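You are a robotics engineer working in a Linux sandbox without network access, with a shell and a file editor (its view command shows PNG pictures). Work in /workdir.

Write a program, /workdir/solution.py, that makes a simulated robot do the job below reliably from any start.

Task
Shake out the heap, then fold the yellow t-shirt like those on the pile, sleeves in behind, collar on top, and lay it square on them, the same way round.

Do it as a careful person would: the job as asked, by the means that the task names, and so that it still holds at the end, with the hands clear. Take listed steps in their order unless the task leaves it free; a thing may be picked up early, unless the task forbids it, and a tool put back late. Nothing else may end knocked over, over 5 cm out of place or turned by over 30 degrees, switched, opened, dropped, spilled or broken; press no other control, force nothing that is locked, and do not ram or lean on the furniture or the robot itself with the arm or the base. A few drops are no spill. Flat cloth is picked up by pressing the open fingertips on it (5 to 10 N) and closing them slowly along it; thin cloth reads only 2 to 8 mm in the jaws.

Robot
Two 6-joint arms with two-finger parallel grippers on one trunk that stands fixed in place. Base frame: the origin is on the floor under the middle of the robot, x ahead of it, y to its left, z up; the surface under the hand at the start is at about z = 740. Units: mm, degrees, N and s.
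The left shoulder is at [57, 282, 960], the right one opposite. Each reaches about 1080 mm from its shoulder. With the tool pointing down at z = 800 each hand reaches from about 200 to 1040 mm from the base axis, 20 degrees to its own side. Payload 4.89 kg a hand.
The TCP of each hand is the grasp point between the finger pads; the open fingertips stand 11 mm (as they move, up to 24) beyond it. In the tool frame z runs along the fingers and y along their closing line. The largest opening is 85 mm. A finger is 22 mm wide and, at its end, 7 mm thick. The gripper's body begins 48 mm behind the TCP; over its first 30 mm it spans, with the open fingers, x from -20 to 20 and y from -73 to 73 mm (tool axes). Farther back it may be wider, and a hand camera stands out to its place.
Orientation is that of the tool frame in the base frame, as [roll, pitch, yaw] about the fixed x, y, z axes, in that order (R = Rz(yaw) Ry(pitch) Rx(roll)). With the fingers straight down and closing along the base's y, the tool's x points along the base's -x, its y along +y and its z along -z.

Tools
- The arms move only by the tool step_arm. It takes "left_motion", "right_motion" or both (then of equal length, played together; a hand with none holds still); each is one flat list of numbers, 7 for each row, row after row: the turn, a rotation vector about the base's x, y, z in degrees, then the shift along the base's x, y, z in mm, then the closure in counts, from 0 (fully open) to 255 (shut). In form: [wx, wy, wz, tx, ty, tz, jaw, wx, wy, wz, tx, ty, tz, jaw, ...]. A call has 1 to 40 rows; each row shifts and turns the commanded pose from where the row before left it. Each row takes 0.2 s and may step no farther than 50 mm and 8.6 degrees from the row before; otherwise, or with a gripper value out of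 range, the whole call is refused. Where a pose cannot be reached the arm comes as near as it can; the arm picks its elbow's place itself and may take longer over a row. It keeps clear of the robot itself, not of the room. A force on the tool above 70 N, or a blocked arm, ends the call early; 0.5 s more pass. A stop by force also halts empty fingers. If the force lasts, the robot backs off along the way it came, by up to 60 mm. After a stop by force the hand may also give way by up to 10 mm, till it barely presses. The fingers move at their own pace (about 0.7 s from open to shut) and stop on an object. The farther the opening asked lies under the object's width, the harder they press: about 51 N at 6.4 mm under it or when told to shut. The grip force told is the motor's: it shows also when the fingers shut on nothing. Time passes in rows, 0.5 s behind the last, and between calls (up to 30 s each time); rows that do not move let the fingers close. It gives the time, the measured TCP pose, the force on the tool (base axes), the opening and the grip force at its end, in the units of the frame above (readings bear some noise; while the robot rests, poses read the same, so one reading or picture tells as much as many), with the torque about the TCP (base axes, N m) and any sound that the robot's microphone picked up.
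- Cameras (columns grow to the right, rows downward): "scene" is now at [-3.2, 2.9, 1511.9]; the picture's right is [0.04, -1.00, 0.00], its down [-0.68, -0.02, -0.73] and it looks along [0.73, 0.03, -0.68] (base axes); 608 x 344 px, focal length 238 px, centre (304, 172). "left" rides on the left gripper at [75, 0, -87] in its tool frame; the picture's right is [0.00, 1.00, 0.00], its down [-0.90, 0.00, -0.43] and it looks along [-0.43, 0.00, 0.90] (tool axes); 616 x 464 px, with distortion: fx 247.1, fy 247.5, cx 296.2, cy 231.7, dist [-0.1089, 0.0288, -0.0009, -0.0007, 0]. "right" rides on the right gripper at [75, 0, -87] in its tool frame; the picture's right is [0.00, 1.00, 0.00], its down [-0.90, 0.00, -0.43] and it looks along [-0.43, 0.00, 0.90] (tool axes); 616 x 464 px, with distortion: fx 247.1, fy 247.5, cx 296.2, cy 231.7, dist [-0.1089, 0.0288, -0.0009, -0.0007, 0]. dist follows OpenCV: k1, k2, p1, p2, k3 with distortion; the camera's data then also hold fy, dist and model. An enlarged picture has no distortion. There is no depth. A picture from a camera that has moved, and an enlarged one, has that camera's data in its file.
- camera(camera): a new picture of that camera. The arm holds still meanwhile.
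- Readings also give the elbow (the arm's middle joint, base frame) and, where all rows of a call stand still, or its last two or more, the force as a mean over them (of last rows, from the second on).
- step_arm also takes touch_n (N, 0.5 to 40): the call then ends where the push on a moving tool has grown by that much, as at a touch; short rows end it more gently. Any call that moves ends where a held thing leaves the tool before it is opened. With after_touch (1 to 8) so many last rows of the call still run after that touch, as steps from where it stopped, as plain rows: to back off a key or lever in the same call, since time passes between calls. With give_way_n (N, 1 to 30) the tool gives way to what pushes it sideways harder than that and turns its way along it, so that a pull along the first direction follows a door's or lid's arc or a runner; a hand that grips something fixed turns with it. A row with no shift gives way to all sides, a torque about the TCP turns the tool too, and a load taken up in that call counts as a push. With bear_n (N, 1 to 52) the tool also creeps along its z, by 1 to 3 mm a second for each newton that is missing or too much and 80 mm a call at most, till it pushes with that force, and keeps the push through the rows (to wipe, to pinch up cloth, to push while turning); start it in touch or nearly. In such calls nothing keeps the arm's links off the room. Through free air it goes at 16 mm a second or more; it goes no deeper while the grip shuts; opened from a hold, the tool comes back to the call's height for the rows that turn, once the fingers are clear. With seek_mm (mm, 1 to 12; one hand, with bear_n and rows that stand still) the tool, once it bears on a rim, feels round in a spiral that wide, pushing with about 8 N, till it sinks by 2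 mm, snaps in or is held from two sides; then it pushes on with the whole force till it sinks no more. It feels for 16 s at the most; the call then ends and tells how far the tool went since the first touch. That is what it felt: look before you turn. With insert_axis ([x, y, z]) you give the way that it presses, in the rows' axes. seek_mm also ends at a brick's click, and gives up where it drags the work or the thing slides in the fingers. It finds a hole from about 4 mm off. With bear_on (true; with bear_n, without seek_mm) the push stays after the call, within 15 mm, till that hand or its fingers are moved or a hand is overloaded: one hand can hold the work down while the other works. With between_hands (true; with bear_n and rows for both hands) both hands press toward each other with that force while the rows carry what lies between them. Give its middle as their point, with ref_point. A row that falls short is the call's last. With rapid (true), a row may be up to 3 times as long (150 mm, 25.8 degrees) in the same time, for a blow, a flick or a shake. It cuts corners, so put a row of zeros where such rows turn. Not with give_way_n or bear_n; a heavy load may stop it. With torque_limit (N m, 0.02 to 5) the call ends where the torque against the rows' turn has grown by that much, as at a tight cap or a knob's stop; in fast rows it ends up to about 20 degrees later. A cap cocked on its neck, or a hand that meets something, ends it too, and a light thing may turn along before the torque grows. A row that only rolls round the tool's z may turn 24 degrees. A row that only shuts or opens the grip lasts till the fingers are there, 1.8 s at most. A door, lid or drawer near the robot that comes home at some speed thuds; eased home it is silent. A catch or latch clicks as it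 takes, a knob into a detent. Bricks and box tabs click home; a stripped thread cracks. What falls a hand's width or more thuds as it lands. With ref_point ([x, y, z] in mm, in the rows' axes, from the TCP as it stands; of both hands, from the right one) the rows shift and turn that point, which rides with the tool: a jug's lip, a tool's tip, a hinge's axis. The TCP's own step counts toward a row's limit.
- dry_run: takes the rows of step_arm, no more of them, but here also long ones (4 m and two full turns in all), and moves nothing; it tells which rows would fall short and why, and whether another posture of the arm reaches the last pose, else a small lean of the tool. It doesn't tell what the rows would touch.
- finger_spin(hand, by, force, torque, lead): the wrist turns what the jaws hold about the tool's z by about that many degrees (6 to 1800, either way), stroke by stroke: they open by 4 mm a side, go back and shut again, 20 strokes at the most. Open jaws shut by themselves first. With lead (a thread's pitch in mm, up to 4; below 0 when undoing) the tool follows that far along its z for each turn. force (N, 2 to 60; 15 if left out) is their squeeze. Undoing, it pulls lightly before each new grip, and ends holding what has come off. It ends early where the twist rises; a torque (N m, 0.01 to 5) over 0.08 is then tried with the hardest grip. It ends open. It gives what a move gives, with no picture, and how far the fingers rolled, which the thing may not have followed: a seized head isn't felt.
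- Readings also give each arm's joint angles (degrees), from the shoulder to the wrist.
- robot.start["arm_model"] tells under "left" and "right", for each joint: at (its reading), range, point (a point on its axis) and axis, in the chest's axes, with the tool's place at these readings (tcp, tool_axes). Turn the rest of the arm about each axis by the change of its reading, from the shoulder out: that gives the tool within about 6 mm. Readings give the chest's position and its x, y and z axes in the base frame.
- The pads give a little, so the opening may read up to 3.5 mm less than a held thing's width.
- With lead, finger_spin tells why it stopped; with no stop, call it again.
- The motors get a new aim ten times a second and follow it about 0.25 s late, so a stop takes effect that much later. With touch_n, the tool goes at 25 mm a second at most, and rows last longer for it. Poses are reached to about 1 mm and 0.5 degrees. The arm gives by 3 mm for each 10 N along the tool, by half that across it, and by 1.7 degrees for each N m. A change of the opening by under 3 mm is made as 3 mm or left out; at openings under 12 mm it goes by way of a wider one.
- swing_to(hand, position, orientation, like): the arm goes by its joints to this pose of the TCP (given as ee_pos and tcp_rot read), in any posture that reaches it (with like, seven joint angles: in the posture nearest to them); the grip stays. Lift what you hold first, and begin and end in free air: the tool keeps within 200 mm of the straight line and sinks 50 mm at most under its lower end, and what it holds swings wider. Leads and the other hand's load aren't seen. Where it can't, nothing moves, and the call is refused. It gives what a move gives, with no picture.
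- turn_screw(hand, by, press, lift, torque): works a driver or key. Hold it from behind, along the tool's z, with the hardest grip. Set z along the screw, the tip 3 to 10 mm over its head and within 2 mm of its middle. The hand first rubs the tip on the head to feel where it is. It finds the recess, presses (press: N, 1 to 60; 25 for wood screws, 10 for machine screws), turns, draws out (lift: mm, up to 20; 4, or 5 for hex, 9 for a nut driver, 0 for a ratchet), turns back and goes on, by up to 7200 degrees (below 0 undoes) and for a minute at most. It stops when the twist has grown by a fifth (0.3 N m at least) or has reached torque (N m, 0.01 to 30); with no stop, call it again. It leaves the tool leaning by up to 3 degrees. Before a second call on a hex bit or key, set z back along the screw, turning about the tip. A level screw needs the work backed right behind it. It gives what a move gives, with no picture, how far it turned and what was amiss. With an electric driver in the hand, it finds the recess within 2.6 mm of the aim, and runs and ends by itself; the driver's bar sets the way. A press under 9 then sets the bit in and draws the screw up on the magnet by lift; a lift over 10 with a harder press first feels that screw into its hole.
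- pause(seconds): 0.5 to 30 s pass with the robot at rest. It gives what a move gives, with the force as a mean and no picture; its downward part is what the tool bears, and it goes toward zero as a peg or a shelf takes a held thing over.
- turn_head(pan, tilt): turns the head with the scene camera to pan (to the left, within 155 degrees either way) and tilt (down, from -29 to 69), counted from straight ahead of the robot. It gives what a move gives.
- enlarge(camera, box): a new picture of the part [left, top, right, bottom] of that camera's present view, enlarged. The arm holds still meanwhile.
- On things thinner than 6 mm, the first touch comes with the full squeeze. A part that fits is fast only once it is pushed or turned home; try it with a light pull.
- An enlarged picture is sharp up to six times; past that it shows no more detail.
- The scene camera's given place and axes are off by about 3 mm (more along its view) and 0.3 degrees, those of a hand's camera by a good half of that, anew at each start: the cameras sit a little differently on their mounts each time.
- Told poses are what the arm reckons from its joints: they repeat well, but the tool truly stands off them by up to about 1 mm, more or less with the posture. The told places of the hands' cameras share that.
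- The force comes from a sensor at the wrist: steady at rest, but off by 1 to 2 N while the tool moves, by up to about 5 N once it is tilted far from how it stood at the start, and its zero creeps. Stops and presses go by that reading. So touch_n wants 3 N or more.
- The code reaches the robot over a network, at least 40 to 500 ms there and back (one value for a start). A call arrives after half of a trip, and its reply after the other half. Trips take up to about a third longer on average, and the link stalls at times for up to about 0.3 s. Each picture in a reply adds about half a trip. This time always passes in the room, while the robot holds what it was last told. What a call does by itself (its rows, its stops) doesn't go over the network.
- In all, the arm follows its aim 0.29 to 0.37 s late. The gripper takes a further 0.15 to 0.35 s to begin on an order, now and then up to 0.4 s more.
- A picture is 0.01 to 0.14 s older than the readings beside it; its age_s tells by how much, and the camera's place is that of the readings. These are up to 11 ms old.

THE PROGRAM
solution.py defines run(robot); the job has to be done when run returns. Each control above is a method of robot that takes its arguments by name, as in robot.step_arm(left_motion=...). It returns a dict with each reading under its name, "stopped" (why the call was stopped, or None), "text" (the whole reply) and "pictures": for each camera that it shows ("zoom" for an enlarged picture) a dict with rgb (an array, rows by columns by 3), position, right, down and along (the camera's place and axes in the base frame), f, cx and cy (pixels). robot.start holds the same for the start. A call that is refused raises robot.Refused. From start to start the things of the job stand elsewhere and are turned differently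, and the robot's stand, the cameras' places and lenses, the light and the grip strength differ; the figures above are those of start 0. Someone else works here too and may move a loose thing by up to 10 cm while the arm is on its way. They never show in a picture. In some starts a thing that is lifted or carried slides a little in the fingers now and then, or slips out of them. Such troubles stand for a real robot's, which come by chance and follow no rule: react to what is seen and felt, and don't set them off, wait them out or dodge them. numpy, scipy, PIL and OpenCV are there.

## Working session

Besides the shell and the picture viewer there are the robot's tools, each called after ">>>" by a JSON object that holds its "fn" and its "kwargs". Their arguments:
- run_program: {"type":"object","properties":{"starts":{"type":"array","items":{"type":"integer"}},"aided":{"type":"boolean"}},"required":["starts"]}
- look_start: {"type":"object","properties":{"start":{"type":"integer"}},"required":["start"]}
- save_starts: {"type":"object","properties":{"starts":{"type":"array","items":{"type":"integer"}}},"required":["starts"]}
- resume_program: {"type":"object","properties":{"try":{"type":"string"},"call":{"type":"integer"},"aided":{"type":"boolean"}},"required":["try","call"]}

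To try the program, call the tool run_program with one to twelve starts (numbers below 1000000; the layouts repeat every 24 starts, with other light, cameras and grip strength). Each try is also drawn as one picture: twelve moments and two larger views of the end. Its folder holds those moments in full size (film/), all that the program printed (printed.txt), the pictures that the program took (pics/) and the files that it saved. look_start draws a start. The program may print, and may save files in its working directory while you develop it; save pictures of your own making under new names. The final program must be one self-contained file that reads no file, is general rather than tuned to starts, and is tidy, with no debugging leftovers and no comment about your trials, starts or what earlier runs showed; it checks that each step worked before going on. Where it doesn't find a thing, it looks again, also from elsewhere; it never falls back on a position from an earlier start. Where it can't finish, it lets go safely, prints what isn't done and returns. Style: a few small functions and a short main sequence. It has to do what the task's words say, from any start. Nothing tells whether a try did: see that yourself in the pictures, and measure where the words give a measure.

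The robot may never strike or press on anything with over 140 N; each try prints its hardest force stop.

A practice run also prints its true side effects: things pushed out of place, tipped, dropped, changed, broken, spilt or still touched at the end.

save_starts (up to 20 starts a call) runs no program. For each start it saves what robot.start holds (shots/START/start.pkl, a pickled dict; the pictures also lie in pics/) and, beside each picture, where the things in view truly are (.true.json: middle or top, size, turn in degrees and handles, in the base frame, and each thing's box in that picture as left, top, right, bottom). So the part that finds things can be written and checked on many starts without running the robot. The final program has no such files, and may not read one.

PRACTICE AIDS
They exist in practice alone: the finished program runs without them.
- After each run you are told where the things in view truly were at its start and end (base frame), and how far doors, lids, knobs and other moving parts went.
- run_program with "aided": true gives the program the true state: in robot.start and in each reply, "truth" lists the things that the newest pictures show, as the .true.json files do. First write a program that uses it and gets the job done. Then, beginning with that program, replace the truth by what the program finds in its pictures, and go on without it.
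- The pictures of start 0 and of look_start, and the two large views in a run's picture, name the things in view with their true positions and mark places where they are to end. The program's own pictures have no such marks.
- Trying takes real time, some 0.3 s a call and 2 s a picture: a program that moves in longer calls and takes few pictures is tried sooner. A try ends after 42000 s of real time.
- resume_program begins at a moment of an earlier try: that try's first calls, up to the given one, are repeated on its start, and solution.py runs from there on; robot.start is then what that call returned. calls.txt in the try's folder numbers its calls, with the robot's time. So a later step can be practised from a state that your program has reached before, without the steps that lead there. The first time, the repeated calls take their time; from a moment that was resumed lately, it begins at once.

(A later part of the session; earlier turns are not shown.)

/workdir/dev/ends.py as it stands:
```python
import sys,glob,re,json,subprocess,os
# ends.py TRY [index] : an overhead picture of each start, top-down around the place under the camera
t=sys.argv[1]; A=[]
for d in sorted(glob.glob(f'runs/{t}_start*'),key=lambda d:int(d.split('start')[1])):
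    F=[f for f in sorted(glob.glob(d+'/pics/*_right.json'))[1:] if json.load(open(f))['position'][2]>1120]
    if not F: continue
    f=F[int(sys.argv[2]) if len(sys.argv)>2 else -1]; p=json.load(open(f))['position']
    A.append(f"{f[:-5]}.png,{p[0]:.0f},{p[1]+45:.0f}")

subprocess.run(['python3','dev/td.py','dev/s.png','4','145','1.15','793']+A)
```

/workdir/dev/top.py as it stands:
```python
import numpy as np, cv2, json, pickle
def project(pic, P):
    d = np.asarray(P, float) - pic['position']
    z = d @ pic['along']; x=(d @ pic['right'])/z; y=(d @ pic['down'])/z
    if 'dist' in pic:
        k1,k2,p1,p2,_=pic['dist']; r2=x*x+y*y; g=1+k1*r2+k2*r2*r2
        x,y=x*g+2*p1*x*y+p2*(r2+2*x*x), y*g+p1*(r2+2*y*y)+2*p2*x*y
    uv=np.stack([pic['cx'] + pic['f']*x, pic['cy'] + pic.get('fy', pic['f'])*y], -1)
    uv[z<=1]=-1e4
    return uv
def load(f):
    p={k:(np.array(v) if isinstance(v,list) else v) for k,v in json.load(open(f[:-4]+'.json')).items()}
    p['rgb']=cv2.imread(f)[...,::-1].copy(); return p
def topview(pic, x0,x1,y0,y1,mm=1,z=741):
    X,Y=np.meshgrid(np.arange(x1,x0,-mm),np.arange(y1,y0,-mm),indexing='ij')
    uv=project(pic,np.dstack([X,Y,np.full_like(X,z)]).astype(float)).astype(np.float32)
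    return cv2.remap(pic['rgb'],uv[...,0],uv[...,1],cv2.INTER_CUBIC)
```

```bash
cd /workdir && python3 dev/meas.py 022 023; python3 dev/ends.py 023; cat dev/td.py
```

```text
022_start49 near -5 far +1 | length +6 | right/left beyond pile: top -1/-1 mid +0/-1 fold -3/-2 | collar off pile -3, off packet -3
022_start51 near +1 far -1 | length -2 | right/left beyond pile: top -7/+2 mid -6/+5 fold -6/+6 | collar off pile +5, off packet +0
022_start52 near -4 far +9 | length +13 | right/left beyond pile: top +2/-5 mid +6/-3 fold -0/-3 | collar off pile -3, off packet +1
022_start53 near -6 far +2 | length +8 | right/left beyond pile: top +3/+11 mid +3/+11 fold -4/+1 | collar off pile +19, off packet +15
022_start55 near -1 far +4 | length +5 | right/left beyond pile: top -1/+2 mid -0/+5 fold +0/-3 | collar off pile -8, off packet -10
022_start57 near -4 far +1 | length +5 | right/left beyond pile: top -5/+3 mid +0/+5 fold -5/+3 | collar off pile +7, off packet +3
022_start58 near +2 far -3 | length -5 | right/left beyond pile: top -4/+5 mid -5/+4 fold -2/+2 | collar off pile +3, off packet -2
022_start63 near -2 far +3 | length +5 | right/left beyond pile: top +9/-0 mid +8/-2 fold +3/-4 | collar off pile -5, off packet -0
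022_start65 near -6 far -0 | length +5 | right/left beyond pile: top -0/+8 mid +2/+8 fold +2/-1 | collar off pile +13, off packet +9
022_start68 near -10 far +1 | length +12 | right/left beyond pile: top +8/-5 mid +7/-3 fold -3/-2 | collar off pile +2, off packet +9
022_start69 near -1 far +2 | length +3 | right/left beyond pile: top -1/-1 mid +3/+1 fold -1/-2 | collar off pile -15, off packet -15
022_start71 near -2 far +1 | length +2 | right/left beyond pile: top -2/+2 mid -0/+4 fold +1/+2 | collar off pile +1, off packet -1
023_start50 near -8 far +3 | length +12 | right/left beyond pile: top +7/-6 mid +8/-5 fold +5/-9 | collar off pile -14, off packet -7
023_start72 near -8 far -1 | length +7 | right/left beyond pile: top +2/+5 mid +3/+6 fold -2/+0 | collar off pile +6, off packet +4
023_start78 near -2 far +3 | length +6 | right/left beyond pile: top -2/+3 mid -2/+4 fold -3/+2 | collar off pile +5, off packet +2
023_start80 near -1 far -0 | length +1 | right/left beyond pile: top -6/+14 mid -4/+13 fold +1/+2 | collar off pile +25, off packet +15
023_start83 near -4 far +4 | length +8 | right/left beyond pile: top +1/-8 mid -1/-5 fold -2/+0 | collar off pile -8, off packet -3
023_start84 near -3 far +1 | length +4 | right/left beyond pile: top +2/+4 mid +4/+5 fold -2/+3 | collar off pile +2, off packet +1
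023_start85 near +0 far +3 | length +3 | right/left beyond pile: top +6/+1 mid +6/+3 fold -3/+3 | collar off pile -1, off packet +1
023_start86 near -3 far +1 | length +5 | right/left beyond pile: top +7/+12 mid +7/+13 fold -4/+2 | collar off pile +26, off packet +24
023_start88 near -8 far -1 | length +6 | right/left beyond pile: top -5/+0 mid -3/-0 fold -5/-0 | collar off pile +2, off packet -0
023_start90 near -5 far +2 | length +8 | right/left beyond pile: top +6/-9 mid +5/-4 fold -3/+3 | collar off pile -18, off packet -11
023_start91 near +5 far +8 | length +3 | right/left beyond pile: top -9/+6 mid -5/+4 fold -2/+1 | collar off pile +18, off packet +11
023_start94 near -3 far +1 | length +4 | right/left beyond pile: top -4/-1 mid -2/+5 fold -4/+1 | collar off pile -3, off packet -4
import sys, os; sys.path[:0]=['/workdir','/workdir/dev']; cwd=os.getcwd(); os.chdir('/tmp')
from solution import *
from top import load
os.chdir(cwd)
def td(f, c, half=260, z=743, s=1.6):
    pic=load(f); n=int(2*half*s); u=(np.arange(n)-n/2)/s
    X,Y=np.meshgrid(c[0]-u,c[1]-u,indexing='ij')
    uv=project(pic,np.dstack([X,Y,np.full(X.shape,z)])).astype(np.float32)
    im=cv2.remap(pic['rgb'],uv[...,0],uv[...,1],cv2.INTER_CUBIC)[...,::-1].copy()
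    for x in range(int(c[0]-half)//50*50,int(c[0]+half),50):
        r=int(n/2-(x-c[0])*s); cv2.line(im,(0,r),(12,r),(255,0,0),1); cv2.putText(im,str(x),(14,r+4),0,0.4,(255,0,0),1)
        for y in range(int(c[1]-half)//50*50,int(c[1]+half),50):
            q=int(n/2-(y-c[1])*s); cv2.drawMarker(im,(q,r),(255,0,0),cv2.MARKER_CROSS,5,1)
    for y in range(int(c[1]-half)//50*50,int(c[1]+half),50):
        q=int(n/2-(y-c[1])*s); cv2.putText(im,str(y),(q-12,n-5),0,0.4,(255,0,0),1)
    cv2.putText(im,'/'.join(f.split('/')[1::2]),(50,14),0,0.5,(0,0,0),1)
    return im
if __name__=='__main__':
    out,cols,half,s,z=sys.argv[1],int(sys.argv[2]),float(sys.argv[3]),float(sys.argv[4]),float(sys.argv[5]); T=[]
    for a in sys.argv[6:]:
        f,x,y=a.split(','); T.append(td(f,(float(x),float(y)),half,z,s))
    while len(T)%cols: T.append(T[0]*0)
    cv2.imwrite(out,np.vstack([np.hstack(T[i:i+cols]) for i in range(0,len(T),cols)]))
```

View /workdir/dev/s.png

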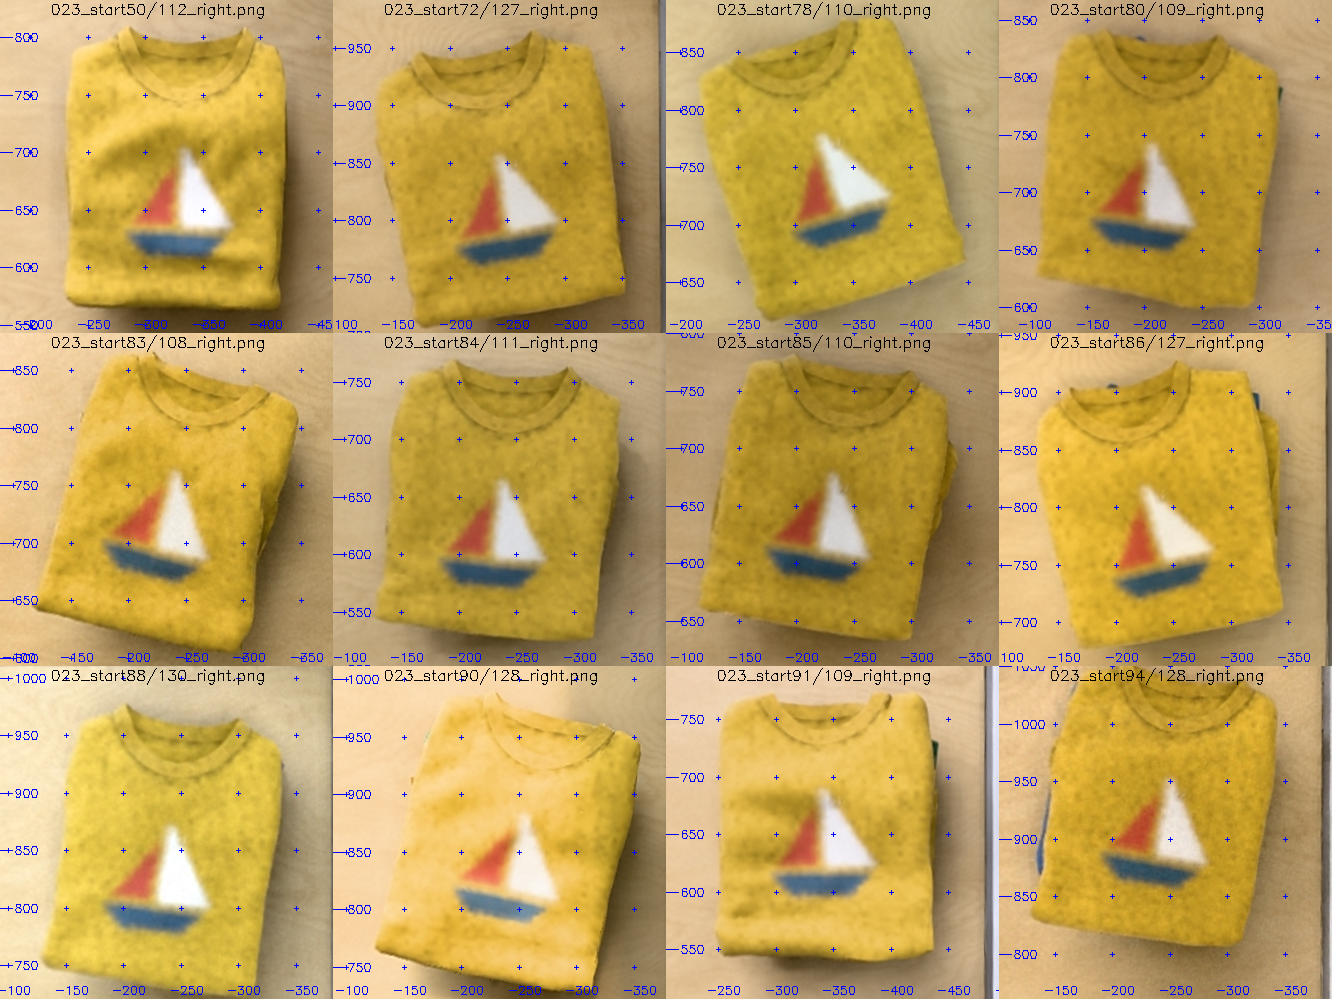

